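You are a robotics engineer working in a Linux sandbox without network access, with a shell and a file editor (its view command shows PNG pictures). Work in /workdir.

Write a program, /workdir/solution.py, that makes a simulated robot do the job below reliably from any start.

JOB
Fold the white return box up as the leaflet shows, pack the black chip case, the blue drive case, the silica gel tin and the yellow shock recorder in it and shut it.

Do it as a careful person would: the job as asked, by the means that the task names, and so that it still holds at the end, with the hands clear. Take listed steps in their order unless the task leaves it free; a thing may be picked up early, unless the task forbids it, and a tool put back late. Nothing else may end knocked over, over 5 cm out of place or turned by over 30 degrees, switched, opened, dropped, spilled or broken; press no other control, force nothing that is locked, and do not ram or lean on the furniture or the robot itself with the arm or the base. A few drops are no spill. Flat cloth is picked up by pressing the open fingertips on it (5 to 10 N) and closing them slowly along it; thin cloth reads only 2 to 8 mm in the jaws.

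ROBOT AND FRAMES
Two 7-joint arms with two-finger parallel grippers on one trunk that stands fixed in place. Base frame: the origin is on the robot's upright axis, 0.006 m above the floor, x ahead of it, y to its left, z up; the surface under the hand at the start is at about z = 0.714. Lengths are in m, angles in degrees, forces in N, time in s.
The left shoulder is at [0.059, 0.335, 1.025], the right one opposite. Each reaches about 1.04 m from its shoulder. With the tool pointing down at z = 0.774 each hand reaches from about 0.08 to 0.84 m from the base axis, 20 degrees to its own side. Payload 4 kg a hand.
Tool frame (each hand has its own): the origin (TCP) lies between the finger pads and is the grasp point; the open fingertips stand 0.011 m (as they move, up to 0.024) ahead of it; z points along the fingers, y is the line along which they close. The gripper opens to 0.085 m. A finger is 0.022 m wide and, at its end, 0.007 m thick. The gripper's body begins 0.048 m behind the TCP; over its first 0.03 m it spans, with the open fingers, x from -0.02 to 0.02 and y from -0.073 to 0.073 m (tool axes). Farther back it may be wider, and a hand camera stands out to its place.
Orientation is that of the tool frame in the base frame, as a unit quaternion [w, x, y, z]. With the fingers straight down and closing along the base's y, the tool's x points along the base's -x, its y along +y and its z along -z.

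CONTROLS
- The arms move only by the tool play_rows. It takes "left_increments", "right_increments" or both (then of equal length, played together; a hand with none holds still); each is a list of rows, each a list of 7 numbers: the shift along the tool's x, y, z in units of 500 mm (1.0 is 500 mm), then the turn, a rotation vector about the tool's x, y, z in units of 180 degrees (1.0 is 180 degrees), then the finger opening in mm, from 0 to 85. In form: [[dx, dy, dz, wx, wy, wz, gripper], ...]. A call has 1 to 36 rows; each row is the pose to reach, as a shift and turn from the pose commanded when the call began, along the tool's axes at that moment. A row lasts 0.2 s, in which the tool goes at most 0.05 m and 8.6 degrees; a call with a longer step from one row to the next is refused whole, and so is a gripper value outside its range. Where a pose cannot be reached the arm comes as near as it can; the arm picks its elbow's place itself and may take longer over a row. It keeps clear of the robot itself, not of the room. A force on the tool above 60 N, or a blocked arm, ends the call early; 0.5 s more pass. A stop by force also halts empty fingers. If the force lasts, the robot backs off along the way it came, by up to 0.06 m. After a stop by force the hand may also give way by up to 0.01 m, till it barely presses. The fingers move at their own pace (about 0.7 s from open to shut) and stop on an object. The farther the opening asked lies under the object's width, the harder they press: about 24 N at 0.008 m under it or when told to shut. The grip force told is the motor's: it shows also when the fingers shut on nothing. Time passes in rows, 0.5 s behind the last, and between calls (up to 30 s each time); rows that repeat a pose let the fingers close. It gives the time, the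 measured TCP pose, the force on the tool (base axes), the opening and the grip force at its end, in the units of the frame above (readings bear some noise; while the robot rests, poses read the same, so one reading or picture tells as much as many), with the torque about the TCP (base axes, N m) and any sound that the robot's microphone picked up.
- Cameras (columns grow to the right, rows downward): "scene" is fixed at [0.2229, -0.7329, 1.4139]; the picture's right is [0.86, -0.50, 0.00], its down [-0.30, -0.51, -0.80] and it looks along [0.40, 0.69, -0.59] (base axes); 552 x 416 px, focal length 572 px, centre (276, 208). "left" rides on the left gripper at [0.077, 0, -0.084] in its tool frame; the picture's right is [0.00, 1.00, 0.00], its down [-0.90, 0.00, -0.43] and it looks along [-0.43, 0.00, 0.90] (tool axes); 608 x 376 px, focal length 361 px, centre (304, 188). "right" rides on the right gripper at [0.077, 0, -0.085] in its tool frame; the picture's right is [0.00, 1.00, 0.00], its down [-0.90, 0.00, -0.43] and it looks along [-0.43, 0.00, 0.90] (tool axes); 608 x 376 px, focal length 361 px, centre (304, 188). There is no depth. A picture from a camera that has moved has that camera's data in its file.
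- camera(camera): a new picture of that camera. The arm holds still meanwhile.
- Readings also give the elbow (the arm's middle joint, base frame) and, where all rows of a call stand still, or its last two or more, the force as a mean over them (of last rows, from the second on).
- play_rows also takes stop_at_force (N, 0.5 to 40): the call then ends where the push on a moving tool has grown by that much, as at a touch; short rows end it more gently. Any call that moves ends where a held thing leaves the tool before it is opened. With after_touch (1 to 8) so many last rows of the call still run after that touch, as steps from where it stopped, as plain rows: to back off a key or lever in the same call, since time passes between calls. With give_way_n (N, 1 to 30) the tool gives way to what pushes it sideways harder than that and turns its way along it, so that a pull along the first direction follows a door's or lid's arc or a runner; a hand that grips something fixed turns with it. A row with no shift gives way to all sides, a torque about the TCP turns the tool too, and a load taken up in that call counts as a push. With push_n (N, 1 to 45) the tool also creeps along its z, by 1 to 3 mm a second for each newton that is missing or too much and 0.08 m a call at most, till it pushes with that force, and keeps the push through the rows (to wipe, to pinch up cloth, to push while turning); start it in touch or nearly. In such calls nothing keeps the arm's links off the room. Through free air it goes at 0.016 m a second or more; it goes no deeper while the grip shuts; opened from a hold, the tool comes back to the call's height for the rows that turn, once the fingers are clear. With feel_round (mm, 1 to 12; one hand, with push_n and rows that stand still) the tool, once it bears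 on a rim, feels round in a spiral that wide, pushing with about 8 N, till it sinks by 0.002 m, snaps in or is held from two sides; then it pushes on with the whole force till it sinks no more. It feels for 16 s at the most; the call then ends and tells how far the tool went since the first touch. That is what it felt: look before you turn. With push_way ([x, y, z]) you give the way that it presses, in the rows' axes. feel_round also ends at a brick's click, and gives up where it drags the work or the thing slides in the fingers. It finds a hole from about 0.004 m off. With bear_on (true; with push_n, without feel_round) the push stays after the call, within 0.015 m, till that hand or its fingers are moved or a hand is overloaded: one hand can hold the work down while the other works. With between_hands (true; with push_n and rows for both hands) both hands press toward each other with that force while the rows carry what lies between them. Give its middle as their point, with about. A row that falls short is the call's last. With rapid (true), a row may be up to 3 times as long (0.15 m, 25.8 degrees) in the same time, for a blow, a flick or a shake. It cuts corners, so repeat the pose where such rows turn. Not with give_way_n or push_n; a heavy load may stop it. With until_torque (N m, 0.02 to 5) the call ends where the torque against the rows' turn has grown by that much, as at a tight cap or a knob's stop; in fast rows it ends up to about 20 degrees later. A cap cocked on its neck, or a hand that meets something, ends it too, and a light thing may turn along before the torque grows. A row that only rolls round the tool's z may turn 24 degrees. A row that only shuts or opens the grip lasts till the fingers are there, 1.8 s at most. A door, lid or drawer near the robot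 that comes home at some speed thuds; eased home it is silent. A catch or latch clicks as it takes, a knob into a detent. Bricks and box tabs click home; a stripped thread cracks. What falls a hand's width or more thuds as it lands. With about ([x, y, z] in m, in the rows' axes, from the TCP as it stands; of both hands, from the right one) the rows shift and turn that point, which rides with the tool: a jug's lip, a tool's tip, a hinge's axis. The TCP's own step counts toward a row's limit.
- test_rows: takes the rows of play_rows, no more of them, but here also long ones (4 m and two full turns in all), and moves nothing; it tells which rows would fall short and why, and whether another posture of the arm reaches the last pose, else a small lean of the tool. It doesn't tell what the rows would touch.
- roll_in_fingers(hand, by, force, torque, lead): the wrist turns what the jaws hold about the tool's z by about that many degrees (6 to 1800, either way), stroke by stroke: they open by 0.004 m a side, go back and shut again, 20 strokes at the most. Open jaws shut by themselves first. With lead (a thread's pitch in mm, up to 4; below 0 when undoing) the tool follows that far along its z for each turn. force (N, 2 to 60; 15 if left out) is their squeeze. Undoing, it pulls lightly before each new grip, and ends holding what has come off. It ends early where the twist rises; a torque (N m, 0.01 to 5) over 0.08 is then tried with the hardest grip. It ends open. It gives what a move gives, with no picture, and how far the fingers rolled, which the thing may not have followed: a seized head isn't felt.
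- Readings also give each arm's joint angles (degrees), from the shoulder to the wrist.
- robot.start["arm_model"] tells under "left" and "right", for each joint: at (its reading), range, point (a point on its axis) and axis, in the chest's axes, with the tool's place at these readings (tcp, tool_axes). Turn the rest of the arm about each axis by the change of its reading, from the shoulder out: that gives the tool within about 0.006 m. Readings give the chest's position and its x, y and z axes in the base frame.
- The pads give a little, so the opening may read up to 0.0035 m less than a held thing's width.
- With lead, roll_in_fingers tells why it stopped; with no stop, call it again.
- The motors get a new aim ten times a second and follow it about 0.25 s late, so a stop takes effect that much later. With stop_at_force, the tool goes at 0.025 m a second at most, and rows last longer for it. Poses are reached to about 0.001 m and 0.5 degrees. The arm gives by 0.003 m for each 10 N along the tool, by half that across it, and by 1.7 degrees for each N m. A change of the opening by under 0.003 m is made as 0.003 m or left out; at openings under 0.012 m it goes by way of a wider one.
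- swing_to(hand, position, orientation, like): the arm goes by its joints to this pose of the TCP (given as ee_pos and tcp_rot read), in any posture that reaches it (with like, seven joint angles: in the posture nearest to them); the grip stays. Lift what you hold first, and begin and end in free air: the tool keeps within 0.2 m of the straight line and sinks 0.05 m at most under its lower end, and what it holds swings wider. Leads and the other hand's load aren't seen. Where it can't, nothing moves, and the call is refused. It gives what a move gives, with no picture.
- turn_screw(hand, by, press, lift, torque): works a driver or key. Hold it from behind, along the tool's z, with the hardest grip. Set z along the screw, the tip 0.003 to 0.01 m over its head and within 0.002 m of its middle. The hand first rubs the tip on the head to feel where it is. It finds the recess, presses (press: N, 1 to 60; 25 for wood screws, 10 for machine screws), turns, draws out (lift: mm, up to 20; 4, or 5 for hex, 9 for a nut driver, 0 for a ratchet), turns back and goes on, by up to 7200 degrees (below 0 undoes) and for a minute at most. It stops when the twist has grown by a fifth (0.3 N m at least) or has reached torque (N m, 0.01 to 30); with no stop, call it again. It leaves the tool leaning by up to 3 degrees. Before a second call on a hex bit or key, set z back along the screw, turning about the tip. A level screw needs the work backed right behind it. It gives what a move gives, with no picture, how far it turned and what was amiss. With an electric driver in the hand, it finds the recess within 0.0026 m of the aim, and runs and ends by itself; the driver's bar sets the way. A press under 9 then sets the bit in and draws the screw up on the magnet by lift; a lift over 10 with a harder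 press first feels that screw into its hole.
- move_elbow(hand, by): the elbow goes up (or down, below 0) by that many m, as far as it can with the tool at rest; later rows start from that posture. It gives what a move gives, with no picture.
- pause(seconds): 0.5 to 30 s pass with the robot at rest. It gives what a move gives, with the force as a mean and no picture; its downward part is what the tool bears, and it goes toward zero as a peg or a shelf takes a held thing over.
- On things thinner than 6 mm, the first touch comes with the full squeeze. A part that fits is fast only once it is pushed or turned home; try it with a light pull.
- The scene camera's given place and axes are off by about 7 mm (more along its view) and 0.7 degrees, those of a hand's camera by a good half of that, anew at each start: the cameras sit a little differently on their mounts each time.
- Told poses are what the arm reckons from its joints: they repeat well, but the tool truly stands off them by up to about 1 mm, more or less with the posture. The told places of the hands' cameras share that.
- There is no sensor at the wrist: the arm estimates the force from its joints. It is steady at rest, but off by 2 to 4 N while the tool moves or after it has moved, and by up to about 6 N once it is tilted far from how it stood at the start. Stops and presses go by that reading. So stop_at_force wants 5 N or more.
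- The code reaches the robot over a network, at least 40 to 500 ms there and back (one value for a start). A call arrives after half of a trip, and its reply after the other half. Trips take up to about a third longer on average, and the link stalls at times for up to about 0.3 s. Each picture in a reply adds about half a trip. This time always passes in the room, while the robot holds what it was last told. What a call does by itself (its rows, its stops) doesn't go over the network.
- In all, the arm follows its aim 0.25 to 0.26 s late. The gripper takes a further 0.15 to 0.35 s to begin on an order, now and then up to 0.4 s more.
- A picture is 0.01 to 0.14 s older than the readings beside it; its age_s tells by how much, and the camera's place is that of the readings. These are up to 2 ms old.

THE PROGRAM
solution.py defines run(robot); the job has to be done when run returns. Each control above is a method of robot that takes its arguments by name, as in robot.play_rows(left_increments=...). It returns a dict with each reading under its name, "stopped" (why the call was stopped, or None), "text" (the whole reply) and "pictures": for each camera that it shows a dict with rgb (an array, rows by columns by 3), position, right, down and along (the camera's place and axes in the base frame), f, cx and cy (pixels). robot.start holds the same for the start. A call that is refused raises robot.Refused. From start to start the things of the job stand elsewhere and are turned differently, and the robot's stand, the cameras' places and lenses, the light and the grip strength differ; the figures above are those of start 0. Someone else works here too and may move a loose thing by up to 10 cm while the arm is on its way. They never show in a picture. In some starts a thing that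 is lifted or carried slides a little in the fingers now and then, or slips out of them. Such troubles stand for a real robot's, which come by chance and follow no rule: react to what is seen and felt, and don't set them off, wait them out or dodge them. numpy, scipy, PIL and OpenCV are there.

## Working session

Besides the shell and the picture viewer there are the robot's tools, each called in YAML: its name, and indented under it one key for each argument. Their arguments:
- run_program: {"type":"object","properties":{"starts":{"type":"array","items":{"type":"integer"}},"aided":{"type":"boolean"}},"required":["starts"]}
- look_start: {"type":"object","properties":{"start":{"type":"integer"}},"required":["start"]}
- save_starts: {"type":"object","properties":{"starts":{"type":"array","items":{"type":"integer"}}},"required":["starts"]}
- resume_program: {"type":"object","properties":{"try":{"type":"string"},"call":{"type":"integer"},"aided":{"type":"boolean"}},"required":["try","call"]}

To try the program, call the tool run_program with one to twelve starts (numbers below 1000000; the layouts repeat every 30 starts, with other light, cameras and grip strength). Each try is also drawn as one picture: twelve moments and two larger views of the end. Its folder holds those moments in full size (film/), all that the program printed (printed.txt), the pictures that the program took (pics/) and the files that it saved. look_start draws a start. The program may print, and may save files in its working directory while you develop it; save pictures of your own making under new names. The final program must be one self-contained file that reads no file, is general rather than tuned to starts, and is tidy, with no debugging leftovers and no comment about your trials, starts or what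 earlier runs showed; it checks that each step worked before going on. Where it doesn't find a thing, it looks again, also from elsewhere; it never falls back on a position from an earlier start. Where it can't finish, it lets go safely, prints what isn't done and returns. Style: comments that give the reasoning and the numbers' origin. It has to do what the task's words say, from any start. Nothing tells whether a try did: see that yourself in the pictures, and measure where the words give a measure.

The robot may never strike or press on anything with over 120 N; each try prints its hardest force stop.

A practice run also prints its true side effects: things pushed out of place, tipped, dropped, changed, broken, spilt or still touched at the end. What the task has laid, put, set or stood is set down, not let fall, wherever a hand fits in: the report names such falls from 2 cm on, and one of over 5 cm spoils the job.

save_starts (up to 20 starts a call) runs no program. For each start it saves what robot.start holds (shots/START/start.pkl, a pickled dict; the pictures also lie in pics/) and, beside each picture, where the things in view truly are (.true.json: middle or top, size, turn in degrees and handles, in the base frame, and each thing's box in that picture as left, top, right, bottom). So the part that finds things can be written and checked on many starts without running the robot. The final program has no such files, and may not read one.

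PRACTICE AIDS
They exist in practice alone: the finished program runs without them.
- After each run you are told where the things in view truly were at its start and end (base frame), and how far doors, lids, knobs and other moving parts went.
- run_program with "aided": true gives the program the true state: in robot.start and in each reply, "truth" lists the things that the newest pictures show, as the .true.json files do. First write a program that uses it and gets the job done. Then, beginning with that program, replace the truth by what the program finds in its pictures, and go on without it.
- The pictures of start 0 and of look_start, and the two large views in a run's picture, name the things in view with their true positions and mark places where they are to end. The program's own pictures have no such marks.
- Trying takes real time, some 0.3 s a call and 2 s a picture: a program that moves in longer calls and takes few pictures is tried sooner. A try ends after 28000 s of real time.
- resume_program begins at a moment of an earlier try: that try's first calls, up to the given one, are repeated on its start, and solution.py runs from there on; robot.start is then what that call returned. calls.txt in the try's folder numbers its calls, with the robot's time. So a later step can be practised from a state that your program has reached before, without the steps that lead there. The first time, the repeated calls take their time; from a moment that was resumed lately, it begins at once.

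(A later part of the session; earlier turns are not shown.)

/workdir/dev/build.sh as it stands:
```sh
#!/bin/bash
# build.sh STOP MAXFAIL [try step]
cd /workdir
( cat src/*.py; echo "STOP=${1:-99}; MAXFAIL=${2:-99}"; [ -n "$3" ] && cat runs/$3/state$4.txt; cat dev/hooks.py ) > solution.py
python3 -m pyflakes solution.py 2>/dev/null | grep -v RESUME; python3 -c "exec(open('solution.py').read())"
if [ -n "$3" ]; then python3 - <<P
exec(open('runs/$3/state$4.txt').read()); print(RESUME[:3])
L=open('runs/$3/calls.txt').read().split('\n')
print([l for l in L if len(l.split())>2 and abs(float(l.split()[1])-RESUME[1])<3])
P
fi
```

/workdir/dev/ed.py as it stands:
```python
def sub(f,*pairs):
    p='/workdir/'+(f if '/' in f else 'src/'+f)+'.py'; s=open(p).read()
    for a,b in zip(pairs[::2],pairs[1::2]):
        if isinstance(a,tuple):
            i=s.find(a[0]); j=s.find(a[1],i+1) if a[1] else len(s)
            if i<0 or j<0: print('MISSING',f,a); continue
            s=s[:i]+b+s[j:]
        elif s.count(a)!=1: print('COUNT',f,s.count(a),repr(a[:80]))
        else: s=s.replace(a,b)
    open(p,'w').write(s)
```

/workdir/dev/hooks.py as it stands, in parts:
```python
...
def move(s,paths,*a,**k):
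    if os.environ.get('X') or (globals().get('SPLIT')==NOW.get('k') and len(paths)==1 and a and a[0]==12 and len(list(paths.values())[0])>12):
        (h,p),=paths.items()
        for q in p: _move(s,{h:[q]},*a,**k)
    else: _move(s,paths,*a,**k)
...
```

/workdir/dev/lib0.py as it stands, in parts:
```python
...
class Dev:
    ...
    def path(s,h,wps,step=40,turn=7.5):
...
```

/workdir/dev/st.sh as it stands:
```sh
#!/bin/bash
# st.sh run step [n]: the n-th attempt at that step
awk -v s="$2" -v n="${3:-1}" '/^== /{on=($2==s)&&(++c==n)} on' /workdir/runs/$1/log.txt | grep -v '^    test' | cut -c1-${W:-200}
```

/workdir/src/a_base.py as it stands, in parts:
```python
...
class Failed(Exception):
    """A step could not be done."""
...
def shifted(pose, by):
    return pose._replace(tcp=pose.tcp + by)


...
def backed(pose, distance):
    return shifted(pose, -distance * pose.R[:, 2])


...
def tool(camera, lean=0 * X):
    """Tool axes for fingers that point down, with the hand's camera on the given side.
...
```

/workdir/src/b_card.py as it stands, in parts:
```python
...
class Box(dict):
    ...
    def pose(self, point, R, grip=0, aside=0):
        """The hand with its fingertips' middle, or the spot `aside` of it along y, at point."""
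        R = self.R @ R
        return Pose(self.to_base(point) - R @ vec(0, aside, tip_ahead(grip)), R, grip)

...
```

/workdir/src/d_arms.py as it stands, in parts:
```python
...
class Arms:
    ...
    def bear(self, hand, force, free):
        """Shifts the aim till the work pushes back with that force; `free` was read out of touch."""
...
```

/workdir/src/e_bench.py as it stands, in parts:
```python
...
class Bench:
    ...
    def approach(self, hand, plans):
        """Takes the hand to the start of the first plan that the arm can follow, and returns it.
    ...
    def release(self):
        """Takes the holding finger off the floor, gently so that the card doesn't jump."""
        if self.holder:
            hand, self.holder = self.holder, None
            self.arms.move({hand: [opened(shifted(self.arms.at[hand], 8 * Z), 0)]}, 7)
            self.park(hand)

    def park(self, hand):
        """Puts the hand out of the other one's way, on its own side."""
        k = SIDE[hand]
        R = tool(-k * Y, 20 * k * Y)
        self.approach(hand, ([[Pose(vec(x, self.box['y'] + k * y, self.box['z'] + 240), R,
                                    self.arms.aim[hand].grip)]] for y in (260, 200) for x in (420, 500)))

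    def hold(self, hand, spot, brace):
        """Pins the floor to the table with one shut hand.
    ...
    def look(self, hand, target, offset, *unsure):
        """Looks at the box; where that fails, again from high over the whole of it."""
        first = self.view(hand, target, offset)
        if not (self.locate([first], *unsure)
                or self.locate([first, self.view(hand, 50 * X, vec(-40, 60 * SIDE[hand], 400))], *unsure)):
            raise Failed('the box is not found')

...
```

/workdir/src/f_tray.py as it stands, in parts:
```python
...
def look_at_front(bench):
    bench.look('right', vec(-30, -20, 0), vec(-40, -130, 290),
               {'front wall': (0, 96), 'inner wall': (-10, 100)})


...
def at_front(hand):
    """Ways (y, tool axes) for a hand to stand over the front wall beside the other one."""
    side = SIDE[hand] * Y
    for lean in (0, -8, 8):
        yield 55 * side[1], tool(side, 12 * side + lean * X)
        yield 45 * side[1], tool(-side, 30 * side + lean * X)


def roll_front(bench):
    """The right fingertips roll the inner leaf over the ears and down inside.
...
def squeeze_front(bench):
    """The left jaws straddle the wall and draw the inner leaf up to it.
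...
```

```bash
cd /workdir; grep -n "click\|FAILED\|^== 7\|STOP" runs/057_start8/log.txt | cut -c1-200 | tail -12; tail -5 runs/057_start8/log.txt | cut -c1-200; cat > tmp/e1.py <<'E'
import sys; sys.path.insert(0,'dev')
from ed import sub
sub('f_tray',
"def lock_front(bench):",
'''def help_squeeze(bench):
    """Where the tabs drag on the floor, one pair of jaws is too weak: the right one joins in."""
    above, down = bench.approach('right', ([[bench.box.pose(vec(-82, y, z + dip(R)), R, 44) for z in (75, 8)]]
                                           for y, R in at_front('right')))[0]
    bench.arms.move({'right': [down]}, 12)
    for grip in (0, 24, 0, 44):
        bench.arms.grip('right', grip)
    bench.arms.move({'right': [above]}, 15)


def lock_front(bench):''',
"    squeeze_front(bench)\n", "    squeeze_front(bench)\n    if arms.at['left'].grip > 12:\n        help_squeeze(bench)\n")
E
python3 tmp/e1.py; dev/build.sh 8 0 057_start0 7 >/dev/null; echo "FRESH=1" >> solution.py
```

```text
124:== 7 locking the front wall t=326.1
170:FAILED lock_front the tabs have not clicked
181:== 7 locking the front wall t=429.3
207:FAILED lock_front out of reach
220:== 7 locking the front wall t=536.4
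253:FAILED lock_front the right fingertips do not bear on the card
266:== 7 locking the front wall t=646.5
277:  689s r[-87 -57 51] F[-26 -6 47] g0.0 L[4 -11]c-90 x=522 yaw=-3 WT=86 IW=93  heard: click, click
279:FAILED lock_front stopped in row 5 (right hand): the force on the tool passed its limit at 71 N (the readings are from after the stop); the commanded pose is now the measured one
280:STOP 691.1
  683s r[-121 -54 97] F[1 1 1] g0.0 L[-0 -12]c-90 
  689s r[-87 -57 51] F[-26 -6 47] g0.0 L[4 -11]c-90 x=522 yaw=-3 WT=86 IW=93  heard: click, click
  691s l[42 12 7] F[2 -1 -1] g0.0 L[-2 24]c-90 r[-73 -55 49] F[2 -1 1] g4.5 L[2 -11]c-90 x=548 WT=88 IW=92  stops so far: 1, the hardest at 71 N stopped in row 5 (right hand): the force on the tool pa
FAILED lock_front stopped in row 5 (right hand): the force on the tool passed its limit at 71 N (the readings are from after the stop); the commanded pose is now the measured one
STOP 691.1
```

resume_program:
  try: "057_start0"
  call: 198
  aided: true

```text
start 0: the program ran to its end; ended at 511 s after 53 calls; force stops 0; side effects: none; picture: runs/064_start0/film.png
truly, at the start (base frame, m): white return box middle [0.49, 0.116, 0.716], turned -70.0 degrees; black chip case middle [0.264, -0.03, 0.723], turned 170.0 degrees; white return box inside top [0.491, 0.117, 0.717], turned -70.0 degrees; blue drive case middle [0.385, -0.071, 0.723], turned -51.0 degrees; silica gel tin middle [0.48, -0.089, 0.723], turned -90.0 degrees; yellow shock recorder middle [0.584, -0.086, 0.723], turned 43.0 degrees; folded blue t-shirt middle [0.453, -0.313, 0.744], turned -89.0 degrees; folded blue t-shirt middle [0.47, -0.308, 0.724], turned -92.0 degrees; white return box left side middle [0.446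, 0.236, 0.716], turned to 0.0 degrees (shut 90.0, open 0.0); white return box back wall middle [0.595, 0.155, 0.716], turned to -0.0 degrees (shut 90.0, open 0.0); white return box left back ear middle [0.55, 0.274, 0.716], turned to 0.0 degrees (shut 90.0, open 0.0); white return box right front ear middle [0.428, -0.042, 0.716], turned to -0.0 degrees (shut 90.0, open 0.0); white return box front wall middle [0.384, 0.077, 0.716], turned to -0.0 degrees (shut 90.0, open 0.0); white return box left front ear middle [0.34, 0.196, 0.716], turned to -0.0 degrees (shut 90.0, open 0.0); white return box right side middle [0.534, -0.003, 0.716], turned to 0.0 degrees (shut 90.0, open 0.0); white return box lid middle [0.695, 0.192, 0.716], turned to 0.0 degrees (shut 90.0, open 0.0)
truly, at the end (base frame, m): white return box middle [0.467, 0.12, 0.716], turned -68.0 degrees; black chip case middle [0.264, -0.03, 0.723], turned 170.0 degrees; white return box inside top [0.469, 0.121, 0.718], turned -68.0 degrees; blue drive case middle [0.385, -0.071, 0.723], turned -51.0 degrees; silica gel tin middle [0.48, -0.089, 0.723], turned -90.0 degrees; yellow shock recorder middle [0.584, -0.086, 0.723], turned 43.0 degrees; white return box left side middle [0.429, 0.213, 0.742], turned to 91.4 degrees (shut 90.0, open 0.0); white return box wall top middle [0.39, 0.089, 0.767], turned to 93.8 degrees (shut 90.0, open 0.0); white return box left back ear middle [0.516, 0.218, 0.741], turned to 92.9 degrees (shut 90.0, open 0.0); white return box inner wall middle [0.394, 0.09, 0.741], turned to 85.4 degrees (shut 90.0, open 0.0); white return box front wall middle [0.387, 0.087, 0.742], turned to 89.5 degrees (shut 90.0, open 0.0); white return box right back ear middle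 [0.569, 0.083, 0.741], turned to 96.6 degrees (shut 90.0, open 0.0); white return box back wall middle [0.571, 0.162, 0.716], turned to -0.1 degrees (shut 90.0, open 0.0); white return box right side middle [0.505, 0.027, 0.742], turned to 91.4 degrees (shut 90.0, open 0.0); folded blue t-shirt middle [0.453, -0.313, 0.744], turned -89.0 degrees; folded blue t-shirt middle [0.47, -0.308, 0.724], turned -92.0 degrees
truly, parts that move: white return box left side turns from 90 (shut) to 0 (open) degrees: 0 at the start, 0 to 91.6 on the way, 91.4 at the end; white return box back wall turns from 90 (shut) to 0 (open) degrees: -0 at the start, -0.1 to -0 on the way, -0.1 at the end; white return box left back ear turns from 90 (shut) to 0 (open) degrees: 0 at the start, 0 to 93 on the way, 92.9 at the end; white return box right front ear turns from 90 (shut) to 0 (open) degrees: -0 at the start, -0 to 90 on the way, 89.6 at the end; white return box front wall turns from 90 (shut) to 0 (open) degrees: -0 at the start, -0 to 90.5 on the way, 89.5 at the end; white return box left front ear turns from 90 (shut) to 0 (open) degrees: -0 at the start, -0 to -0 on the way, -0 at the end; white return box right side turns from 90 (shut) to 0 (open) degrees: 0 at the start, 0 to 91.6 on the way, 91.4 at the end; white return box lid turns from 90 (shut) to 0 (open) degrees: 0 at the start, 0 to 0 on the way, 0 at the end
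```

```bash
cd /workdir; dev/st.sh 064_start0 7 | cut -c1-160 | tail -n +11 | head -60
```

```text
  438s r[-148 -54 74] F[2 0 -0] g0.0 L[0 -12]c-90 
  443s r[-54 -56 33] F[2 -1 2] g0.0 L[-0 -12]c-90 IW=58 WT=81 FW=87 
  444s l[39 10 14] F[-0 1 -1] g0.0 L[-2 24]c-90 x=466 
  448s l[48 251 219] F[-1 -0 1] g0.0 L[7 18]c-112 y=119 
  455s l[-76 55 74] F[-0 -1 2] g85 L[-0 12]c90 x=462 IW=54 
  457s l[-75 56 21] F[0 -0 1] g85 L[0 12]c90 
  463s l[-79 55 18] F[3 1 12] g20 L[-1 12]c90 x=469 y=121 IW=80 WT=85 FW=89 
  464s l[-79 55 18] F[3 1 12] g20 L[-1 12]c90 
  465s r[-81 -56 77] F[1 1 0] g44 L[0 -12]c-90 IW=82 
  467s r[-82 -54 11] F[2 -0 1] g44 L[0 -12]c-90 WT=83 
  469s l[-83 55 13] F[-1 -1 1] g9.2 L[0 12]c90 r[-82 -54 9] F[2 0 0] g9.2 L[0 -12]c-90 IW=109 WT=71  stopped in row 2 (left hand): the held thing left the tool;
  470s l[-83 55 13] F[1 1 -0] g9.2 L[0 12]c90 
  471s r[-82 -54 9] F[1 1 2] g9.2 L[0 -12]c-90 
  473s r[-82 -54 8] F[1 -0 1] g24 L[0 -12]c-90 
  474s r[-82 -54 8] F[1 -1 2] g9.2 L[0 -12]c-90 
  476s r[-82 -55 11] F[1 -0 2] g44 L[0 -12]c-90 
  477s r[-82 -55 78] F[2 1 -0] g44 L[-0 -12]c-90 
  481s r[-83 -55 100] F[2 -1 -0] g0.0 L[-0 -6]c0 
  482s r[-83 -56 65] F[2 1 1] g0.0 L[0 -6]c-0 
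  483s r[-83 -56 56] F[-1 0 8] g0.0 L[-0 -6]c-0 IW=107 WT=73 
  484s r[-83 -56 56] F[0 0 13] g0.0 L[-0 -6]c-0 
  486s l[-83 55 13] F[0 -1 1] g13 L[0 12]c90 IW=95 WT=84  heard: click, click
  487s r[-82 -56 54] F[-2 -3 32] g0.0 L[-1 -6]c-0 IW=89 WT=90 FW=90 
  488s r[-82 -56 54] F[-2 -0 38] g0.0 L[-1 -7]c-0 
  489s r[-82 -56 54] F[1 -0 38] g0.0 L[-1 -7]c-0 
  490s l[-83 55 13] F[2 -0 2] g9.6 L[0 12]c90 WT=92 
  492s l[-83 55 13] F[2 -0 2] g9.6 L[0 12]c90 
  494s l[-84 55 14] F[0 0 1] g10.8 L[0 12]c90 IW=86 
  495s l[-84 55 15] F[-1 -0 2] g30 L[0 12]c90 
  496s r[-82 -56 54] F[0 -1 45] g0.0 L[-2 -7]c-0 
  499s l[-83 69 82] F[-0 -0 0] g30 L[0 12]c90 
  501s r[-83 -55 101] F[1 0 0] g0.0 L[0 -6]c-0 x=467 
  504s r[-140 -215 219] F[1 -0 -0] g0.0 L[-8 -18]c68 
  511s l[-1 53 179] F[-1 0 -0] g85 L[-0 33]c-90 
  511s pic2 left 
  LOOK True sup 0.95 err [1.0 0.3 -0.3 0.0] IW 90/85! 0.2s
STOP 511.0
```

```bash
cd /workdir; cat > tmp/e1.py <<'E'
import sys; sys.path.insert(0,'dev')
from ed import sub
sub('f_tray',
"    for grip in (0, 24, 0, 44):\n", "    for grip in (0, 0, 44):\n",
("def lock_front(bench):", ""),
'''def press_tabs(bench):
    """Presses the inner leaf's tabs into the floor's slots.

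    The slots are barely wider than the tabs, so the right fingers bear on the
    wall's top while the left jaws close the last 4 mm: the tabs drop in as they pass.
    """
    arms = bench.arms
    above, on_top = bench.approach('right', (
        [[bench.box.pose(vec(-83, -55, z), tool(camera, vec(lean, -6, 0))) for z in (100, 57)]]
        for lean in (0, -8, 8) for camera in (X, -X, -Y)))[0]
    arms.move({'right': [shifted(on_top, 8 * Z)]}, 20)
    free = arms.force['right']
    arms.move({'right': [shifted(on_top, -6 * Z)]}, 3)
    for force in (42, 46, 49, 49):
        arms.bear('right', 15 * Z, free)
        arms.grip('left', 13)
        arms.bear('right', force * Z, free)
        for grip in (7, 0, 11):
            arms.grip('left', grip)
        if arms.clicks >= 2:
            break
    arms.grip('left', arms.at['left'].grip + 19)
    arms.bear('right', 47 * Z, free)
    arms.move({'left': [backed(arms.aim['left'], 70)]}, 12)
    arms.move({'right': [shifted(on_top, 5 * Z), above]}, 8)
    if arms.clicks < 2:
        raise Failed('the tabs have not clicked')


def lock_front(bench):
    """Folds the inner leaf down over the ears and locks it; each of its two tabs clicks."""
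    if bench.arms.clicks < 2:
        if not bench.holder:
            bench.box.update({'front wall': 50, 'wall top': 40, 'inner wall': 45})
            look_at_front(bench)
            bench.hold('left', vec(40, 10, 0), -X)
        roll_front(bench)
        bench.release()
        squeeze_front(bench)
        if bench.arms.at['left'].grip > 12:
            help_squeeze(bench)
        press_tabs(bench)
    bench.locked = dict.fromkeys(('front wall', 'wall top', 'inner wall', 'left front ear', 'right front ear'), 90)
    bench.box.update(bench.locked)
    bench.park('right')
    bench.look('left', vec(0, 0, 0), vec(0, 40, 300))
''')
E
python3 tmp/e1.py; dev/build.sh 99 3
```

```text
(no output)
```

run_program:
  starts: [1,3,4,5,6,8,10,13]
  aided: true

```text
start 1: the program ran to its end; ended at 791 s after 369 calls; force stops 0; side effects: none; picture: runs/065_start1/film.png
truly, at the start (base frame, m): white return box middle [0.486, 0.1, 0.73], turned -76.0 degrees; black chip case middle [0.339, -0.102, 0.737], turned 12.0 degrees; white return box inside top [0.488, 0.1, 0.732], turned -76.0 degrees; blue drive case middle [0.448, -0.104, 0.737], turned -80.0 degrees; silica gel tin middle [0.687, -0.011, 0.737], turned 63.0 degrees; yellow shock recorder middle [0.613, -0.062, 0.738], turned -71.0 degrees; white return box left side middle [0.455, 0.223, 0.73], turned to 0.0 degrees (shut 90.0, open 0.0); white return box left back ear middle [0.564, 0.25, 0.73], turned to 0.0 degrees (shut 90.0, open 0.0); white return box back wall middle [0.595, 0.127, 0.73], turned to -0.0 degrees (shut 90.0, open 0.0); white return box left front ear middle [0.346, 0.195, 0.73], turned to -0.0 degrees (shut 90.0, open 0.0); white return box front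 wall middle [0.377, 0.072, 0.73], turned to -0.0 degrees (shut 90.0, open 0.0); folded blue t-shirt middle [0.56, -0.306, 0.758], turned -74.0 degrees; white return box right front ear middle [0.408, -0.051, 0.73], turned to -0.0 degrees (shut 90.0, open 0.0); white return box left lid wing middle [0.674, 0.267, 0.73], turned to 0.0 degrees (shut 90.0, open 0.0); white return box lid middle [0.699, 0.153, 0.73], turned to 0.0 degrees (shut 90.0, open 0.0); white return box wall top middle [0.349, 0.065, 0.73], turned to -0.0 degrees (shut 90.0, open 0.0)
truly, at the end (base frame, m): white return box middle [0.446, 0.113, 0.73], turned -72.0 degrees; black chip case middle [0.499, 0.083, 0.74], turned 15.0 degrees; white return box inside top [0.448, 0.114, 0.732], turned -72.0 degrees; blue drive case middle [0.415, 0.142, 0.74], turned -75.0 degrees; silica gel tin middle [0.48, 0.157, 0.74], turned 73.0 degrees; yellow shock recorder middle [0.432, 0.068, 0.741], turned -73.0 degrees; white return box lid middle [0.453, 0.115, 0.779], turned to 93.6 degrees (shut 90.0, open 0.0); white return box right lid wing middle [0.48, 0.023, 0.759], turned to 91.0 degrees (shut 90.0, open 0.0); white return box wall top middle [0.367, 0.087, 0.781], turned to 86.1 degrees (shut 90.0, open 0.0); white return box right side middle [0.477, 0.017, 0.756], turned to 91.4 degrees (shut 90.0, open 0.0); white return box lid flap middle [0.374, 0.09, 0.756], turned to 86.2 degrees (shut 90.0, open 0.0); white return box inner wall middle [0.37, 0.089, 0.757], turned to 93.0 degrees (shut 90.0, open 0.0); white return box front wall middle [0.363, 0.086, 0.756], turned to 89.5 degrees (shut 90.0, open 0.0); white return box right back ear middle [0.547, 0.07, 0.755], turned to 91.9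 degrees (shut 90.0, open 0.0); white return box back wall middle [0.529, 0.141, 0.756], turned to 87.8 degrees (shut 90.0, open 0.0); white return box left lid wing middle [0.42, 0.206, 0.759], turned to 91.0 degrees (shut 90.0, open 0.0)
truly, parts that move: white return box left side turns from 90 (shut) to 0 (open) degrees: 0 at the start, 0 to 158.5 on the way, 91.5 at the end; white return box left back ear turns from 90 (shut) to 0 (open) degrees: 0 at the start, -71 to 161 on the way, 91.9 at the end; white return box back wall turns from 90 (shut) to 0 (open) degrees: -0 at the start, -0.4 to 90.6 on the way, 87.8 at the end; white return box left front ear turns from 90 (shut) to 0 (open) degrees: -0 at the start, -71.1 to 156.4 on the way, 89.6 at the end; white return box front wall turns from 90 (shut) to 0 (open) degrees: -0 at the start, -0 to 90.6 on the way, 89.5 at the end; white return box right front ear turns from 90 (shut) to 0 (open) degrees: -0 at the start, -71.5 to 157.8 on the way, 89.6 at the end; white return box left lid wing turns from 90 (shut) to 0 (open) degrees: 0 at the start, -0.1 to 152.3 on the way, 91 at the end; white return box lid turns from 90 (shut) to 0 (open) degrees: 0 at the start, -0.7 to 93.6 on the way, 93.6 at the end
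Trouble: the black chip case is not in the jaws
solution.py:1834: RuntimeWarning: invalid value encountered in arcsin
  o+=f"{h[0]}{v(b.to_box(tip_of(p)))} F{v(r[h+'_wrist_force']@b.R)} g{p.grip:.{int(p.grip<12)}f} L{v(-57.3*np.arcsin(p.R[:,2]@b.R)[:2])}c{heading(p.R[:,0]@b.R):.0f} "
The box is folded, packed and shut.

start 3: the program ran to its end; ended at 780 s after 355 calls; force stops 0; side effects: none; picture: runs/065_start3/film.png
truly, at the start (base frame, m): white return box middle [0.45, 0.243, 0.726], turned -100.0 degrees; black chip case middle [0.288, -0.021, 0.733], turned 115.0 degrees; white return box inside top [0.452, 0.243, 0.727], turned -100.0 degrees; blue drive case middle [0.377, 0.02, 0.733], turned 119.0 degrees; silica gel tin middle [0.462, 0.034, 0.733], turned -180.0 degrees; yellow shock recorder middle [0.628, 0.002, 0.733], turned -127.0 degrees; white return box left side middle [0.471, 0.369, 0.726], turned to 0.0 degrees (shut 90.0, open 0.0); white return box left back ear middle [0.581, 0.35, 0.726], turned to 0.0 degrees (shut 90.0, open 0.0); white return box back wall middle [0.561, 0.224, 0.726], turned to -0.0 degrees (shut 90.0, open 0.0); white return box left front ear middle [0.36, 0.387, 0.726], turned to -0.0 degrees (shut 90.0, open 0.0); white return box left lid wing middle [0.689, 0.321, 0.726], turned to 0.0 degrees (shut 90.0, open 0.0); white return box front wall middle [0.339, 0.262, 0.726], turned to -0.0 degrees (shut 90.0, open 0.0); folded blue t-shirt middle [0.462, -0.238, 0.753], turned -85.0 degrees; white return box lid middle [0.666, 0.207, 0.726], turned to 0.0 degrees (shut 90.0, open 0.0); white return box wall top middle [0.311, 0.267, 0.726], turned to -0.0 degrees (shut 90.0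, open 0.0); folded blue t-shirt middle [0.479, -0.232, 0.733], turned -88.0 degrees
truly, at the end (base frame, m): white return box middle [0.43, 0.155, 0.726], turned -66.0 degrees; black chip case middle [0.458, 0.202, 0.736], turned 111.0 degrees; white return box inside top [0.432, 0.156, 0.727], turned -66.0 degrees; blue drive case middle [0.389, 0.181, 0.736], turned 112.0 degrees; silica gel tin middle [0.483, 0.131, 0.736], turned -160.0 degrees; yellow shock recorder middle [0.421, 0.106, 0.736], turned -66.0 degrees; white return box lid middle [0.436, 0.158, 0.776], turned to 92.3 degrees (shut 90.0, open 0.0); white return box right lid wing middle [0.473, 0.068, 0.757], turned to 90.4 degrees (shut 90.0, open 0.0); white return box wall top middle [0.354, 0.12, 0.777], turned to 85.5 degrees (shut 90.0, open 0.0); white return box right side middle [0.472, 0.063, 0.751], turned to 91.4 degrees (shut 90.0, open 0.0); white return box lid flap middle [0.361, 0.124, 0.755], turned to 87.5 degrees (shut 90.0, open 0.0); white return box inner wall middle [0.357, 0.122, 0.752], turned to 93.7 degrees (shut 90.0, open 0.0); white return box front wall middle [0.351, 0.119, 0.751], turned to 89.5 degrees (shut 90.0, open 0.0); white return box right back ear middle [0.534, 0.123, 0.75], turned to 92.8 degrees (shut 90.0, open 0.0); white return box back wall middle [0.51, 0.191, 0.751], turned to 87.8 degrees (shut 90.0, open 0.0); white return box left lid wing middle [0.393, 0.244, 0.757], turned to 90.5 degrees (shut 90.0, open 0.0)
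truly, parts that move: white return box left side turns from 90 (shut) to 0 (open) degrees: 0 at the start, 0 to 158.8 on the way, 91.4 at the end; white return box left back ear turns from 90 (shut) to 0 (open) degrees: 0 at the start, -71.7 to 161 on the way, 92.8 at the end; white return box back wall turns from 90 (shut) to 0 (open) degrees: -0 at the start, -0.2 to 90.6 on the way, 87.8 at the end; white return box left front ear turns from 90 (shut) to 0 (open) degrees: -0 at the start, -71.8 to 157 on the way, 89.6 at the end; white return box left lid wing turns from 90 (shut) to 0 (open) degrees: 0 at the start, -0.4 to 151.5 on the way, 90.5 at the end; white return box front wall turns from 90 (shut) to 0 (open) degrees: -0 at the start, -0 to 90.5 on the way, 89.5 at the end; white return box lid turns from 90 (shut) to 0 (open) degrees: 0 at the start, -0.7 to 92.3 on the way, 92.3 at the end; white return box wall top turns from 90 (shut) to 0 (open) degrees: -0 at the start, -1.6 to 90.8 on the way, 85.5 at the end
Trouble: out of reach
The box is folded, packed and shut.

start 4: the program ran to its end; ended at 782 s after 345 calls; force stops 0; side effects: none; picture: runs/065_start4/film.png
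truly, at the start (base frame, m): white return box middle [0.531, 0.104, 0.713], turned -95.0 degrees; black chip case middle [0.387, -0.111, 0.72], turned -48.0 degrees; white return box inside top [0.533, 0.104, 0.714], turned -95.0 degrees; blue drive case middle [0.495, -0.119, 0.72], turned 122.0 degrees; silica gel tin middle [0.649, -0.119, 0.72], turned -147.0 degrees; yellow shock recorder middle [0.732, -0.121, 0.72], turned 87.0 degrees; folded blue t-shirt middle [0.5, -0.374, 0.741], turned -92.0 degrees; white return box left side middle [0.542, 0.231, 0.713], turned to 0.0 degrees (shut 90.0, open 0.0); white return box left front ear middle [0.43, 0.241, 0.713], turned to -0.0 degrees (shut 90.0, open 0.0); folded blue t-shirt middle [0.518, -0.37, 0.72], turned -95.0 degrees; white return box right side middle [0.521, -0.022, 0.713], turned to 0.0 degrees (shut 90.0, open 0.0); white return box front wall middle [0.42, 0.114, 0.713], turned to -0.0 degrees (shut 90.0, open 0.0); white return box wall top middle [0.391, 0.116, 0.713], turned to -0.0 degrees (shut 90.0, open 0.0); white return box right back ear middle [0.632, -0.032, 0.713], turned to 0.0 degrees (shut 90.0, open 0.0); white return box left back ear middle [0.654, 0.221, 0.713], turned to 0.0 degrees (shut 90.0, open 0.0); white return box right front ear middle [0.409, -0.013, 0.713], turned to -0.0 degrees (shut 90.0, open 0.0)
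truly, at the end (base frame, m): white return box middle [0.512, 0.087, 0.713], turned -77.0 degrees; black chip case middle [0.546, 0.127, 0.723], turned 10.0 degrees; white return box inside top [0.514, 0.087, 0.714], turned -77.0 degrees; blue drive case middle [0.492, 0.04, 0.723], turned 102.0 degrees; silica gel tin middle [0.477, 0.118, 0.723], turned -139.0 degrees; yellow shock recorder middle [0.557, 0.052, 0.723], turned 10.0 degrees; white return box lid middle [0.519, 0.089, 0.763], turned to 93.0 degrees (shut 90.0, open 0.0); white return box right lid wing middle [0.538, -0.006, 0.743], turned to 91.0 degrees (shut 90.0, open 0.0); white return box wall top middle [0.431, 0.068, 0.764], turned to 86.6 degrees (shut 90.0, open 0.0); white return box right side middle [0.535, -0.011, 0.738], turned to 91.4 degrees (shut 90.0, open 0.0); white return box lid flap middle [0.439, 0.07, 0.74], turned to 86.8 degrees (shut 90.0, open 0.0); white return box inner wall middle [0.435, 0.069, 0.739], turned to 92.5 degrees (shut 90.0, open 0.0); white return box front wall middle [0.428, 0.068, 0.738], turned to 89.5 degrees (shut 90.0, open 0.0); white return box right back ear middle [0.608, 0.035, 0.737], turned to 92.5 degrees (shut 90.0, open 0.0); white return box back wall middle [0.598, 0.107, 0.738], turned to 87.8 degrees (shut 90.0, open 0.0); white return box left lid wing middle [0.495, 0.182, 0.743], turned to 92.0 degrees (shut 90.0, open 0.0)
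truly, parts that move: white return box left side turns from 90 (shut) to 0 (open) degrees: 0 at the start, 0 to 158.8 on the way, 91.4 at the end; white return box left front ear turns from 90 (shut) to 0 (open) degrees: -0 at the start, -72 to 158 on the way, 89.6 at the end; white return box right side turns from 90 (shut) to 0 (open) degrees: 0 at the start, 0 to 158.2 on the way, 91.4 at the end; white return box front wall turns from 90 (shut) to 0 (open) degrees: -0 at the start, -0 to 90.5 on the way, 89.5 at the end; white return box wall top turns from 90 (shut) to 0 (open) degrees: -0 at the start, -1.6 to 91.5 on the way, 86.6 at the end; white return box right back ear turns from 90 (shut) to 0 (open) degrees: 0 at the start, -70 to 162.4 on the way, 92.5 at the end; white return box left back ear turns from 90 (shut) to 0 (open) degrees: 0 at the start, -71.9 to 161.4 on the way, 92.5 at the end; white return box right front ear turns from 90 (shut) to 0 (open) degrees: -0 at the start, -70.1 to 155.5 on the way, 89.6 at the end
The box is folded, packed and shut.

start 5: the program ran to its end; ended at 744 s after 349 calls; force stops 0; side effects: none; picture: runs/065_start5/film.png
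truly, at the start (base frame, m): white return box middle [0.5, 0.042, 0.715], turned -35.0 degrees; black chip case middle [0.585, -0.192, 0.722], turned -80.0 degrees; white return box inside top [0.501, 0.044, 0.716], turned -35.0 degrees; blue drive case middle [0.666, -0.093, 0.722], turned -62.0 degrees; silica gel tin middle [0.781, -0.054, 0.722], turned -138.0 degrees; yellow shock recorder middle [0.785, 0.101, 0.722], turned 10.0 degrees; white return box back wall middle [0.565, 0.134, 0.715], turned to -0.0 degrees (shut 90.0, open 0.0); white return box left back ear middle [0.461, 0.207, 0.715], turned to 0.0 degrees (shut 90.0, open 0.0); white return box right front ear middle [0.539, -0.123, 0.715], turned to -0.0 degrees (shut 90.0, open 0.0); white return box lid middle [0.626, 0.222, 0.715], turned to -0.0 degrees (shut 90.0, open 0.0); white return box left lid wing middle [0.533, 0.292, 0.715], turned to 0.0 degrees (shut 90.0, open 0.0); white return box left side middle [0.396, 0.116, 0.715], turned to 0.0 degrees (shut 90.0, open 0.0); white return box inner wall middle [0.402, -0.096, 0.715], turned to -0.0 degrees (shut 90.0, open 0.0); white return box wall top middle [0.419, -0.073, 0.715], turned to -0.0 degrees (shut 90.0, open 0.0); white return box right back ear middle [0.668, 0.06, 0.715], turned to 0.0 degrees (shut 90.0, open 0.0); white return box front wall middle [0.435, -0.049, 0.715], turned to -0.0 degrees (shut 90.0, open 0.0)
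truly, at the end (base frame, m): white return box middle [0.455, 0.015, 0.715], turned -62.0 degrees; black chip case middle [0.479, 0.064, 0.725], turned -156.0 degrees; white return box inside top [0.457, 0.016, 0.716], turned -62.0 degrees; blue drive case middle [0.446, -0.034, 0.725], turned -63.0 degrees; silica gel tin middle [0.417, 0.037, 0.725], turned -157.0 degrees; yellow shock recorder middle [0.513, -0.005, 0.725], turned -65.0 degrees; white return box lid middle [0.461, 0.018, 0.764], turned to 93.3 degrees (shut 90.0, open 0.0); white return box right lid wing middle [0.504, -0.069, 0.745], turned to 90.9 degrees (shut 90.0, open 0.0); white return box wall top middle [0.381, -0.024, 0.766], turned to 87.2 degrees (shut 90.0, open 0.0); white return box right side middle [0.502, -0.074, 0.741], turned to 91.4 degrees (shut 90.0, open 0.0); white return box lid flap middle [0.389, -0.02, 0.742], turned to 86.4 degrees (shut 90.0, open 0.0); white return box inner wall middle [0.385, -0.022, 0.741], turned to 92.0 degrees (shut 90.0, open 0.0); white return box front wall middle [0.378, -0.026, 0.741], turned to 89.5 degrees (shut 90.0, open 0.0); white return box right back ear middle [0.562, -0.01, 0.74], turned to 91.8 degrees (shut 90.0, open 0.0); white return box back wall middle [0.532, 0.056, 0.741], turned to 87.8 degrees (shut 90.0, open 0.0); white return box left lid wing middle [0.413, 0.102, 0.745], turned to 91.6 degrees (shut 90.0, open 0.0)
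truly, parts that move: white return box back wall turns from 90 (shut) to 0 (open) degrees: -0 at the start, -0.3 to 90.6 on the way, 87.8 at the end; white return box left back ear turns from 90 (shut) to 0 (open) degrees: 0 at the start, -68.3 to 159.8 on the way, 91.8 at the end; white return box right front ear turns from 90 (shut) to 0 (open) degrees: -0 at the start, -72.3 to 155.7 on the way, 89.6 at the end; white return box lid turns from 90 (shut) to 0 (open) degrees: -0 at the start, -0.8 to 93.3 on the way, 93.3 at the end; white return box left lid wing turns from 90 (shut) to 0 (open) degrees: 0 at the start, -0.2 to 153.1 on the way, 91.6 at the end; white return box left side turns from 90 (shut) to 0 (open) degrees: 0 at the start, 0 to 157.7 on the way, 91.4 at the end; white return box inner wall turns from 90 (shut) to 0 (open) degrees: -0 at the start, -0 to 110.3 on the way, 92 at the end; white return box wall top turns from 90 (shut) to 0 (open) degrees: -0 at the start, -0.2 to 91.3 on the way, 87.2 at the end
The box is folded, packed and shut.

start 6: the program ran to its end; ended at 948 s after 400 calls; force stops 0; side effects: none; picture: runs/065_start6/film.png
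truly, at the start (base frame, m): white return box middle [0.568, 0.093, 0.724], turned -99.0 degrees; black chip case middle [0.329, -0.013, 0.731], turned -84.0 degrees; white return box inside top [0.57, 0.092, 0.726], turned -99.0 degrees; blue drive case middle [0.664, -0.119, 0.731], turned 179.0 degrees; silica gel tin middle [0.426, -0.119, 0.731], turned -107.0 degrees; yellow shock recorder middle [0.543, -0.117, 0.732], turned 110.0 degrees; white return box left side middle [0.587, 0.218, 0.724], turned to 0.0 degrees (shut 90.0, open 0.0); folded blue t-shirt middle [0.467, -0.348, 0.752], turned -96.0 degrees; white return box left front ear middle [0.476, 0.235, 0.724], turned to -0.0 degrees (shut 90.0, open 0.0); folded blue t-shirt middle [0.484, -0.345, 0.732], turned -99.0 degrees; white return box left back ear middle [0.698, 0.201, 0.724], turned to 0.0 degrees (shut 90.0, open 0.0); white return box front wall middle [0.457, 0.11, 0.724], turned to -0.0 degrees (shut 90.0, open 0.0); white return box wall top middle [0.429, 0.114, 0.724], turned to -0.0 degrees (shut 90.0, open 0.0); white return box back wall middle [0.679, 0.076, 0.724], turned to -0.0 degrees (shut 90.0, open 0.0); return box leaflet middle [0.822, -0.355, 0.856], turned -101.0 degrees; white return box inner wall middle [0.4, 0.118, 0.724], turned to -0.0 degrees (shut 90.0, open 0.0)
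truly, at the end (base frame, m): white return box middle [0.506, 0.09, 0.724], turned -74.0 degrees; black chip case middle [0.489, 0.043, 0.734], turned -75.0 degrees; white return box inside top [0.507, 0.09, 0.726], turned -74.0 degrees; blue drive case middle [0.535, 0.13, 0.734], turned -167.0 degrees; silica gel tin middle [0.471, 0.119, 0.734], turned -71.0 degrees; yellow shock recorder middle [0.553, 0.056, 0.735], turned -167.0 degrees; white return box right lid wing middle [0.537, -0.002, 0.752], turned to 90.7 degrees (shut 90.0, open 0.0); white return box right side middle [0.534, -0.007, 0.75], turned to 91.4 degrees (shut 90.0, open 0.0); white return box lid middle [0.512, 0.092, 0.772], turned to 94.6 degrees (shut 90.0, open 0.0); white return box wall top middle [0.425, 0.066, 0.776], turned to 85.3 degrees (shut 90.0, open 0.0); white return box inner wall middle [0.429, 0.067, 0.751], turned to 93.9 degrees (shut 90.0, open 0.0); white return box lid flap middle [0.433, 0.069, 0.748], turned to 85.1 degrees (shut 90.0, open 0.0); white return box front wall middle [0.422, 0.065, 0.75], turned to 89.5 degrees (shut 90.0, open 0.0); white return box right back ear middle [0.606, 0.044, 0.749], turned to 89.5 degrees (shut 90.0, open 0.0); white return box back wall middle [0.59, 0.114, 0.75], turned to 87.7 degrees (shut 90.0, open 0.0); white return box left side middle [0.477, 0.187, 0.75], turned to 91.4 degrees (shut 90.0, open 0.0)
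truly, parts that move: white return box left side turns from 90 (shut) to 0 (open) degrees: 0 at the start, 0 to 158.8 on the way, 91.4 at the end; white return box left front ear turns from 90 (shut) to 0 (open) degrees: -0 at the start, -72 to 158.2 on the way, 89.6 at the end; white return box left back ear turns from 90 (shut) to 0 (open) degrees: 0 at the start, -72 to 161 on the way, 89.5 at the end; white return box front wall turns from 90 (shut) to 0 (open) degrees: -0 at the start, -0 to 90.5 on the way, 89.5 at the end; white return box wall top turns from 90 (shut) to 0 (open) degrees: -0 at the start, -1.6 to 91.4 on the way, 85.3 at the end; white return box back wall turns from 90 (shut) to 0 (open) degrees: -0 at the start, -0.4 to 90.6 on the way, 87.7 at the end; white return box inner wall turns from 90 (shut) to 0 (open) degrees: -0 at the start, -0 to 110.6 on the way, 93.9 at the end; white return box right side turns from 90 (shut) to 0 (open) degrees: 0 at the start, 0 to 157.7 on the way, 91.4 at the end
solution.py:1834: RuntimeWarning: invalid value encountered in arcsin
  o+=f"{h[0]}{v(b.to_box(tip_of(p)))} F{v(r[h+'_wrist_force']@b.R)} g{p.grip:.{int(p.grip<12)}f} L{v(-57.3*np.arcsin(p.R[:,2]@b.R)[:2])}c{heading(p.R[:,0]@b.R):.0f} "
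Trouble: out of reach
Trouble: the right jaws have missed the card
The box is folded, packed and shut.

start 8: the program ran to its end; ended at 775 s after 350 calls; force stops 0; side effects: none; picture: runs/065_start8/film.png
truly, at the start (base frame, m): white return box middle [0.539, -0.033, 0.718], turned -85.0 degrees; black chip case middle [0.242, -0.051, 0.725], turned -48.0 degrees; white return box inside top [0.54, -0.032, 0.72], turned -85.0 degrees; blue drive case middle [0.336, -0.213, 0.725], turned -149.0 degrees; silica gel tin middle [0.5, -0.235, 0.725], turned -80.0 degrees; yellow shock recorder middle [0.595, -0.239, 0.726], turned 13.0 degrees; white return box left side middle [0.528, 0.094, 0.718], turned to 0.0 degrees (shut 90.0, open 0.0); white return box left back ear middle [0.64, 0.103, 0.718], turned to 0.0 degrees (shut 90.0, open 0.0); white return box left front ear middle [0.416, 0.085, 0.718], turned to -0.0 degrees (shut 90.0, open 0.0); white return box back wall middle [0.651, -0.023, 0.718], turned to -0.0 degrees (shut 90.0, open 0.0); white return box front wall middle [0.427, -0.042, 0.718], turned to -0.0 degrees (shut 90.0, open 0.0); folded blue t-shirt middle [0.412, -0.451, 0.746], turned -92.0 degrees; white return box wall top middle [0.398, -0.044, 0.718], turned to -0.0 degrees (shut 90.0, open 0.0); white return box left lid wing middle [0.751, 0.102, 0.718], turned to 0.0 degrees (shut 90.0, open 0.0); folded blue t-shirt middle [0.43, -0.447, 0.726], turned -94.0 degrees; white return box inner wall middle [0.37, -0.047, 0.718], turned to -0.0 degrees (shut 90.0, open 0.0)
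truly, at the end (base frame, m): white return box middle [0.508, -0.026, 0.718], turned -80.0 degrees; black chip case middle [0.553, -0.062, 0.728], turned -82.0 degrees; white return box inside top [0.51, -0.025, 0.72], turned -80.0 degrees; blue drive case middle [0.475, 0.007, 0.728], turned -81.0 degrees; silica gel tin middle [0.488, -0.068, 0.728], turned -80.0 degrees; yellow shock recorder middle [0.543, 0.016, 0.729], turned 7.0 degrees; white return box lid middle [0.515, -0.024, 0.768], turned to 92.8 degrees (shut 90.0, open 0.0); white return box right lid wing middle [0.529, -0.12, 0.749], turned to 91.2 degrees (shut 90.0, open 0.0); white return box wall top middle [0.426, -0.04, 0.77], turned to 86.9 degrees (shut 90.0, open 0.0); white return box right side middle [0.526, -0.125, 0.744], turned to 91.4 degrees (shut 90.0, open 0.0); white return box lid flap middle [0.434, -0.039, 0.746], turned to 87.0 degrees (shut 90.0, open 0.0); white return box inner wall middle [0.43, -0.039, 0.745], turned to 92.3 degrees (shut 90.0, open 0.0); white return box front wall middle [0.423, -0.041, 0.744], turned to 89.5 degrees (shut 90.0, open 0.0); white return box right back ear middle [0.602, -0.083, 0.743], turned to 92.3 degrees (shut 90.0, open 0.0); white return box back wall middle [0.595, -0.01, 0.744], turned to 87.8 degrees (shut 90.0, open 0.0); white return box left lid wing middle [0.495, 0.07, 0.749], turned to 91.9 degrees (shut 90.0, open 0.0)
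truly, parts that move: white return box left side turns from 90 (shut) to 0 (open) degrees: 0 at the start, 0 to 156 on the way, 91.4 at the end; white return box left back ear turns from 90 (shut) to 0 (open) degrees: 0 at the start, -62.9 to 161.6 on the way, 92.3 at the end; white return box left front ear turns from 90 (shut) to 0 (open) degrees: -0 at the start, -62.9 to 157.1 on the way, 89.6 at the end; white return box back wall turns from 90 (shut) to 0 (open) degrees: -0 at the start, -0.8 to 90.6 on the way, 87.8 at the end; white return box front wall turns from 90 (shut) to 0 (open) degrees: -0 at the start, -0 to 90.6 on the way, 89.5 at the end; white return box wall top turns from 90 (shut) to 0 (open) degrees: -0 at the start, -1.5 to 91.7 on the way, 86.9 at the end; white return box left lid wing turns from 90 (shut) to 0 (open) degrees: 0 at the start, -0.3 to 153.6 on the way, 91.9 at the end; white return box inner wall turns from 90 (shut) to 0 (open) degrees: -0 at the start, -0 to 109.8 on the way, 92.3 at the end
The box is folded, packed and shut.

start 10: the program ran to its end; ended at 975 s after 456 calls; force stops 1, the hardest at 60 N; side effects: none; picture: runs/065_start10/film.png
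truly, at the start (base frame, m): white return box middle [0.543, 0.109, 0.721], turned -101.0 degrees; black chip case middle [0.374, -0.109, 0.728], turned -97.0 degrees; white return box inside top [0.544, 0.109, 0.722], turned -101.0 degrees; blue drive case middle [0.453, -0.127, 0.728], turned -104.0 degrees; silica gel tin middle [0.569, -0.141, 0.728], turned -151.0 degrees; yellow shock recorder middle [0.34, -0.02, 0.728], turned 40.0 degrees; folded blue t-shirt middle [0.457, -0.361, 0.749], turned -103.0 degrees; white return box front wall middle [0.432, 0.131, 0.721], turned to -0.0 degrees (shut 90.0, open 0.0); folded blue t-shirt middle [0.475, -0.36, 0.729], turned -106.0 degrees; white return box wall top middle [0.404, 0.137, 0.721], turned to -0.0 degrees (shut 90.0, open 0.0); white return box inner wall middle [0.376, 0.142, 0.721], turned to -0.0 degrees (shut 90.0, open 0.0); white return box left front ear middle [0.457, 0.256, 0.721], turned to -0.0 degrees (shut 90.0, open 0.0); white return box right front ear middle [0.408, 0.006, 0.721], turned to -0.0 degrees (shut 90.0, open 0.0); white return box left side middle [0.567, 0.234, 0.721], turned to 0.0 degrees (shut 90.0, open 0.0); white return box right side middle [0.518, -0.016, 0.721], turned to 0.0 degrees (shut 90.0, open 0.0); white return box back wall middle [0.653, 0.088, 0.721], turned to -0.0 degrees (shut 90.0, open 0.0)
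truly, at the end (base frame, m): white return box middle [0.466, 0.124, 0.721], turned -73.0 degrees; black chip case middle [0.501, 0.167, 0.731], turned -77.0 degrees; white return box inside top [0.468, 0.124, 0.722], turned -73.0 degrees; blue drive case middle [0.453, 0.077, 0.731], turned -75.0 degrees; silica gel tin middle [0.433, 0.153, 0.731], turned -137.0 degrees; yellow shock recorder middle [0.515, 0.092, 0.731], turned 13.0 degrees; white return box lid middle [0.473, 0.126, 0.771], turned to 92.6 degrees (shut 90.0, open 0.0); white return box right lid wing middle [0.497, 0.033, 0.752], turned to 91.5 degrees (shut 90.0, open 0.0); white return box wall top middle [0.386, 0.1, 0.772], turned to 88.0 degrees (shut 90.0, open 0.0); white return box right side middle [0.495, 0.027, 0.747], turned to 91.3 degrees (shut 90.0, open 0.0); white return box lid flap middle [0.394, 0.102, 0.75], turned to 87.2 degrees (shut 90.0, open 0.0); white return box inner wall middle [0.39, 0.101, 0.747], turned to 91.1 degrees (shut 90.0, open 0.0); white return box front wall middle [0.383, 0.099, 0.747], turned to 89.4 degrees (shut 90.0, open 0.0); white return box right back ear middle [0.565, 0.078, 0.746], turned to 92.6 degrees (shut 90.0, open 0.0); white return box back wall middle [0.55, 0.149, 0.747], turned to 87.8 degrees (shut 90.0, open 0.0); white return box left lid wing middle [0.442, 0.218, 0.752], turned to 90.8 degrees (shut 90.0, open 0.0)
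truly, parts that move: white return box front wall turns from 90 (shut) to 0 (open) degrees: -0 at the start, -0 to 91.2 on the way, 89.4 at the end; white return box wall top turns from 90 (shut) to 0 (open) degrees: -0 at the start, -0 to 92.1 on the way, 88 at the end; white return box inner wall turns from 90 (shut) to 0 (open) degrees: -0 at the start, -0 to 110.6 on the way, 91.1 at the end; white return box left front ear turns from 90 (shut) to 0 (open) degrees: -0 at the start, -73.4 to 156.6 on the way, 89.6 at the end; white return box right front ear turns from 90 (shut) to 0 (open) degrees: -0 at the start, -68.6 to 157.5 on the way, 89.6 at the end; white return box left side turns from 90 (shut) to 0 (open) degrees: 0 at the start, 0 to 159.3 on the way, 91.4 at the end; white return box right side turns from 90 (shut) to 0 (open) degrees: 0 at the start, 0 to 157.7 on the way, 91.3 at the end; white return box back wall turns from 90 (shut) to 0 (open) degrees: -0 at the start, -0.4 to 90.6 on the way, 87.8 at the end
Trouble: the tabs have not clicked
Trouble: stopped in row 6 (left hand): the force on the tool passed its limit at 60 N (the readings are from after the stop); the commanded pose is now the measured one
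solution.py:1834: RuntimeWarning: invalid value encountered in arcsin
  o+=f"{h[0]}{v(b.to_box(tip_of(p)))} F{v(r[h+'_wrist_force']@b.R)} g{p.grip:.{int(p.grip<12)}f} L{v(-57.3*np.arcsin(p.R[:,2]@b.R)[:2])}c{heading(p.R[:,0]@b.R):.0f} "
The box is folded, packed and shut.

start 13: the program ran to its end; ended at 286 s after 143 calls; force stops 0; side effects: rb box is still touched; picture: runs/065_start13/film.png
truly, at the start (base frame, m): white return box middle [0.502, -0.002, 0.712], turned -29.0 degrees; black chip case middle [0.652, -0.205, 0.719], turned -30.0 degrees; white return box inside top [0.503, -0.001, 0.714], turned -29.0 degrees; blue drive case middle [0.705, -0.131, 0.719], turned -58.0 degrees; silica gel tin middle [0.762, -0.054, 0.719], turned -61.0 degrees; yellow shock recorder middle [0.811, 0.036, 0.72], turned -49.0 degrees; white return box back wall middle [0.556, 0.096, 0.712], turned to -0.0 degrees (shut 90.0, open 0.0); white return box left back ear middle [0.445, 0.157, 0.712], turned to 0.0 degrees (shut 90.0, open 0.0); white return box lid middle [0.608, 0.19, 0.712], turned to -0.0 degrees (shut 90.0, open 0.0); white return box left lid wing middle [0.507, 0.249, 0.712], turned to 0.0 degrees (shut 90.0, open 0.0); white return box left side middle [0.391, 0.059, 0.712], turned to 0.0 degrees (shut 90.0, open 0.0); white return box right back ear middle [0.667, 0.035, 0.712], turned to 0.0 degrees (shut 90.0, open 0.0); white return box right lid wing middle [0.712, 0.137, 0.712], turned to 0.0 degrees (shut 90.0, open 0.0); white return box lid flap middle [0.657, 0.28, 0.712], turned to 0.0 degrees (shut 90.0, open 0.0); white return box right side middle [0.614, -0.063, 0.712], turned to 0.0 degrees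 (shut 90.0, open 0.0); white return box inner wall middle [0.421, -0.151, 0.712], turned to -0.0 degrees (shut 90.0, open 0.0)
truly, at the end (base frame, m): white return box middle [0.505, -0.006, 0.712], turned -28.0 degrees; black chip case middle [0.652, -0.205, 0.719], turned -30.0 degrees; white return box inside top [0.506, -0.004, 0.714], turned -28.0 degrees; blue drive case middle [0.705, -0.131, 0.719], turned -58.0 degrees; silica gel tin middle [0.762, -0.054, 0.719], turned -61.0 degrees; yellow shock recorder middle [0.811, 0.036, 0.72], turned -49.0 degrees; white return box left side middle [0.416, 0.041, 0.738], turned to 91.9 degrees (shut 90.0, open 0.0); white return box left back ear middle [0.479, 0.1, 0.737], turned to 93.4 degrees (shut 90.0, open 0.0); white return box left front ear middle [0.403, -0.045, 0.737], turned to 91.4 degrees (shut 90.0, open 0.0); white return box back wall middle [0.557, 0.094, 0.712], turned to 0.0 degrees (shut 90.0, open 0.0); white return box front wall middle [0.452, -0.105, 0.712], turned to 0.0 degrees (shut 90.0, open 0.0); white return box right front ear middle [0.533, -0.114, 0.741], turned to 91.2 degrees (shut 90.0, open 0.0); white return box right side middle [0.597, -0.054, 0.738], turned to 84.0 degrees (shut 90.0, open 0.0); white return box wall top middle [0.439, -0.131, 0.712], turned to 0.0 degrees (shut 90.0, open 0.0); white return box inner wall middle [0.426, -0.156, 0.712], turned to -0.0 degrees (shut 90.0, open 0.0); white return box right back ear middle [0.662, 0.031, 0.736], turned to -38.4 degrees (shut 90.0, open 0.0)
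truly, parts that move: white return box back wall turns from 90 (shut) to 0 (open) degrees: -0 at the start, -0 to -0 on the way, 0 at the end; white return box left back ear turns from 90 (shut) to 0 (open) degrees: 0 at the start, -69.5 to 159.5 on the way, 93.4 at the end; white return box lid turns from 90 (shut) to 0 (open) degrees: -0 at the start, -0 to -0 on the way, -0 at the end; white return box left lid wing turns from 90 (shut) to 0 (open) degrees: 0 at the start, 0 to 0 on the way, 0 at the end; white return box left side turns from 90 (shut) to 0 (open) degrees: 0 at the start, 0 to 158.1 on the way, 91.9 at the end; white return box right back ear turns from 90 (shut) to 0 (open) degrees: 0 at the start, -69.6 to 0 on the way, -38.4 at the end; white return box right lid wing turns from 90 (shut) to 0 (open) degrees: 0 at the start, 0 to 0 on the way, -0 at the end; white return box lid flap turns from 90 (shut) to 0 (open) degrees: 0 at the start, 0 to 0 on the way, 0 at the end
Trouble: the right arm cannot get there
Trouble: the right arm cannot get there
Trouble: the right arm cannot get there
```

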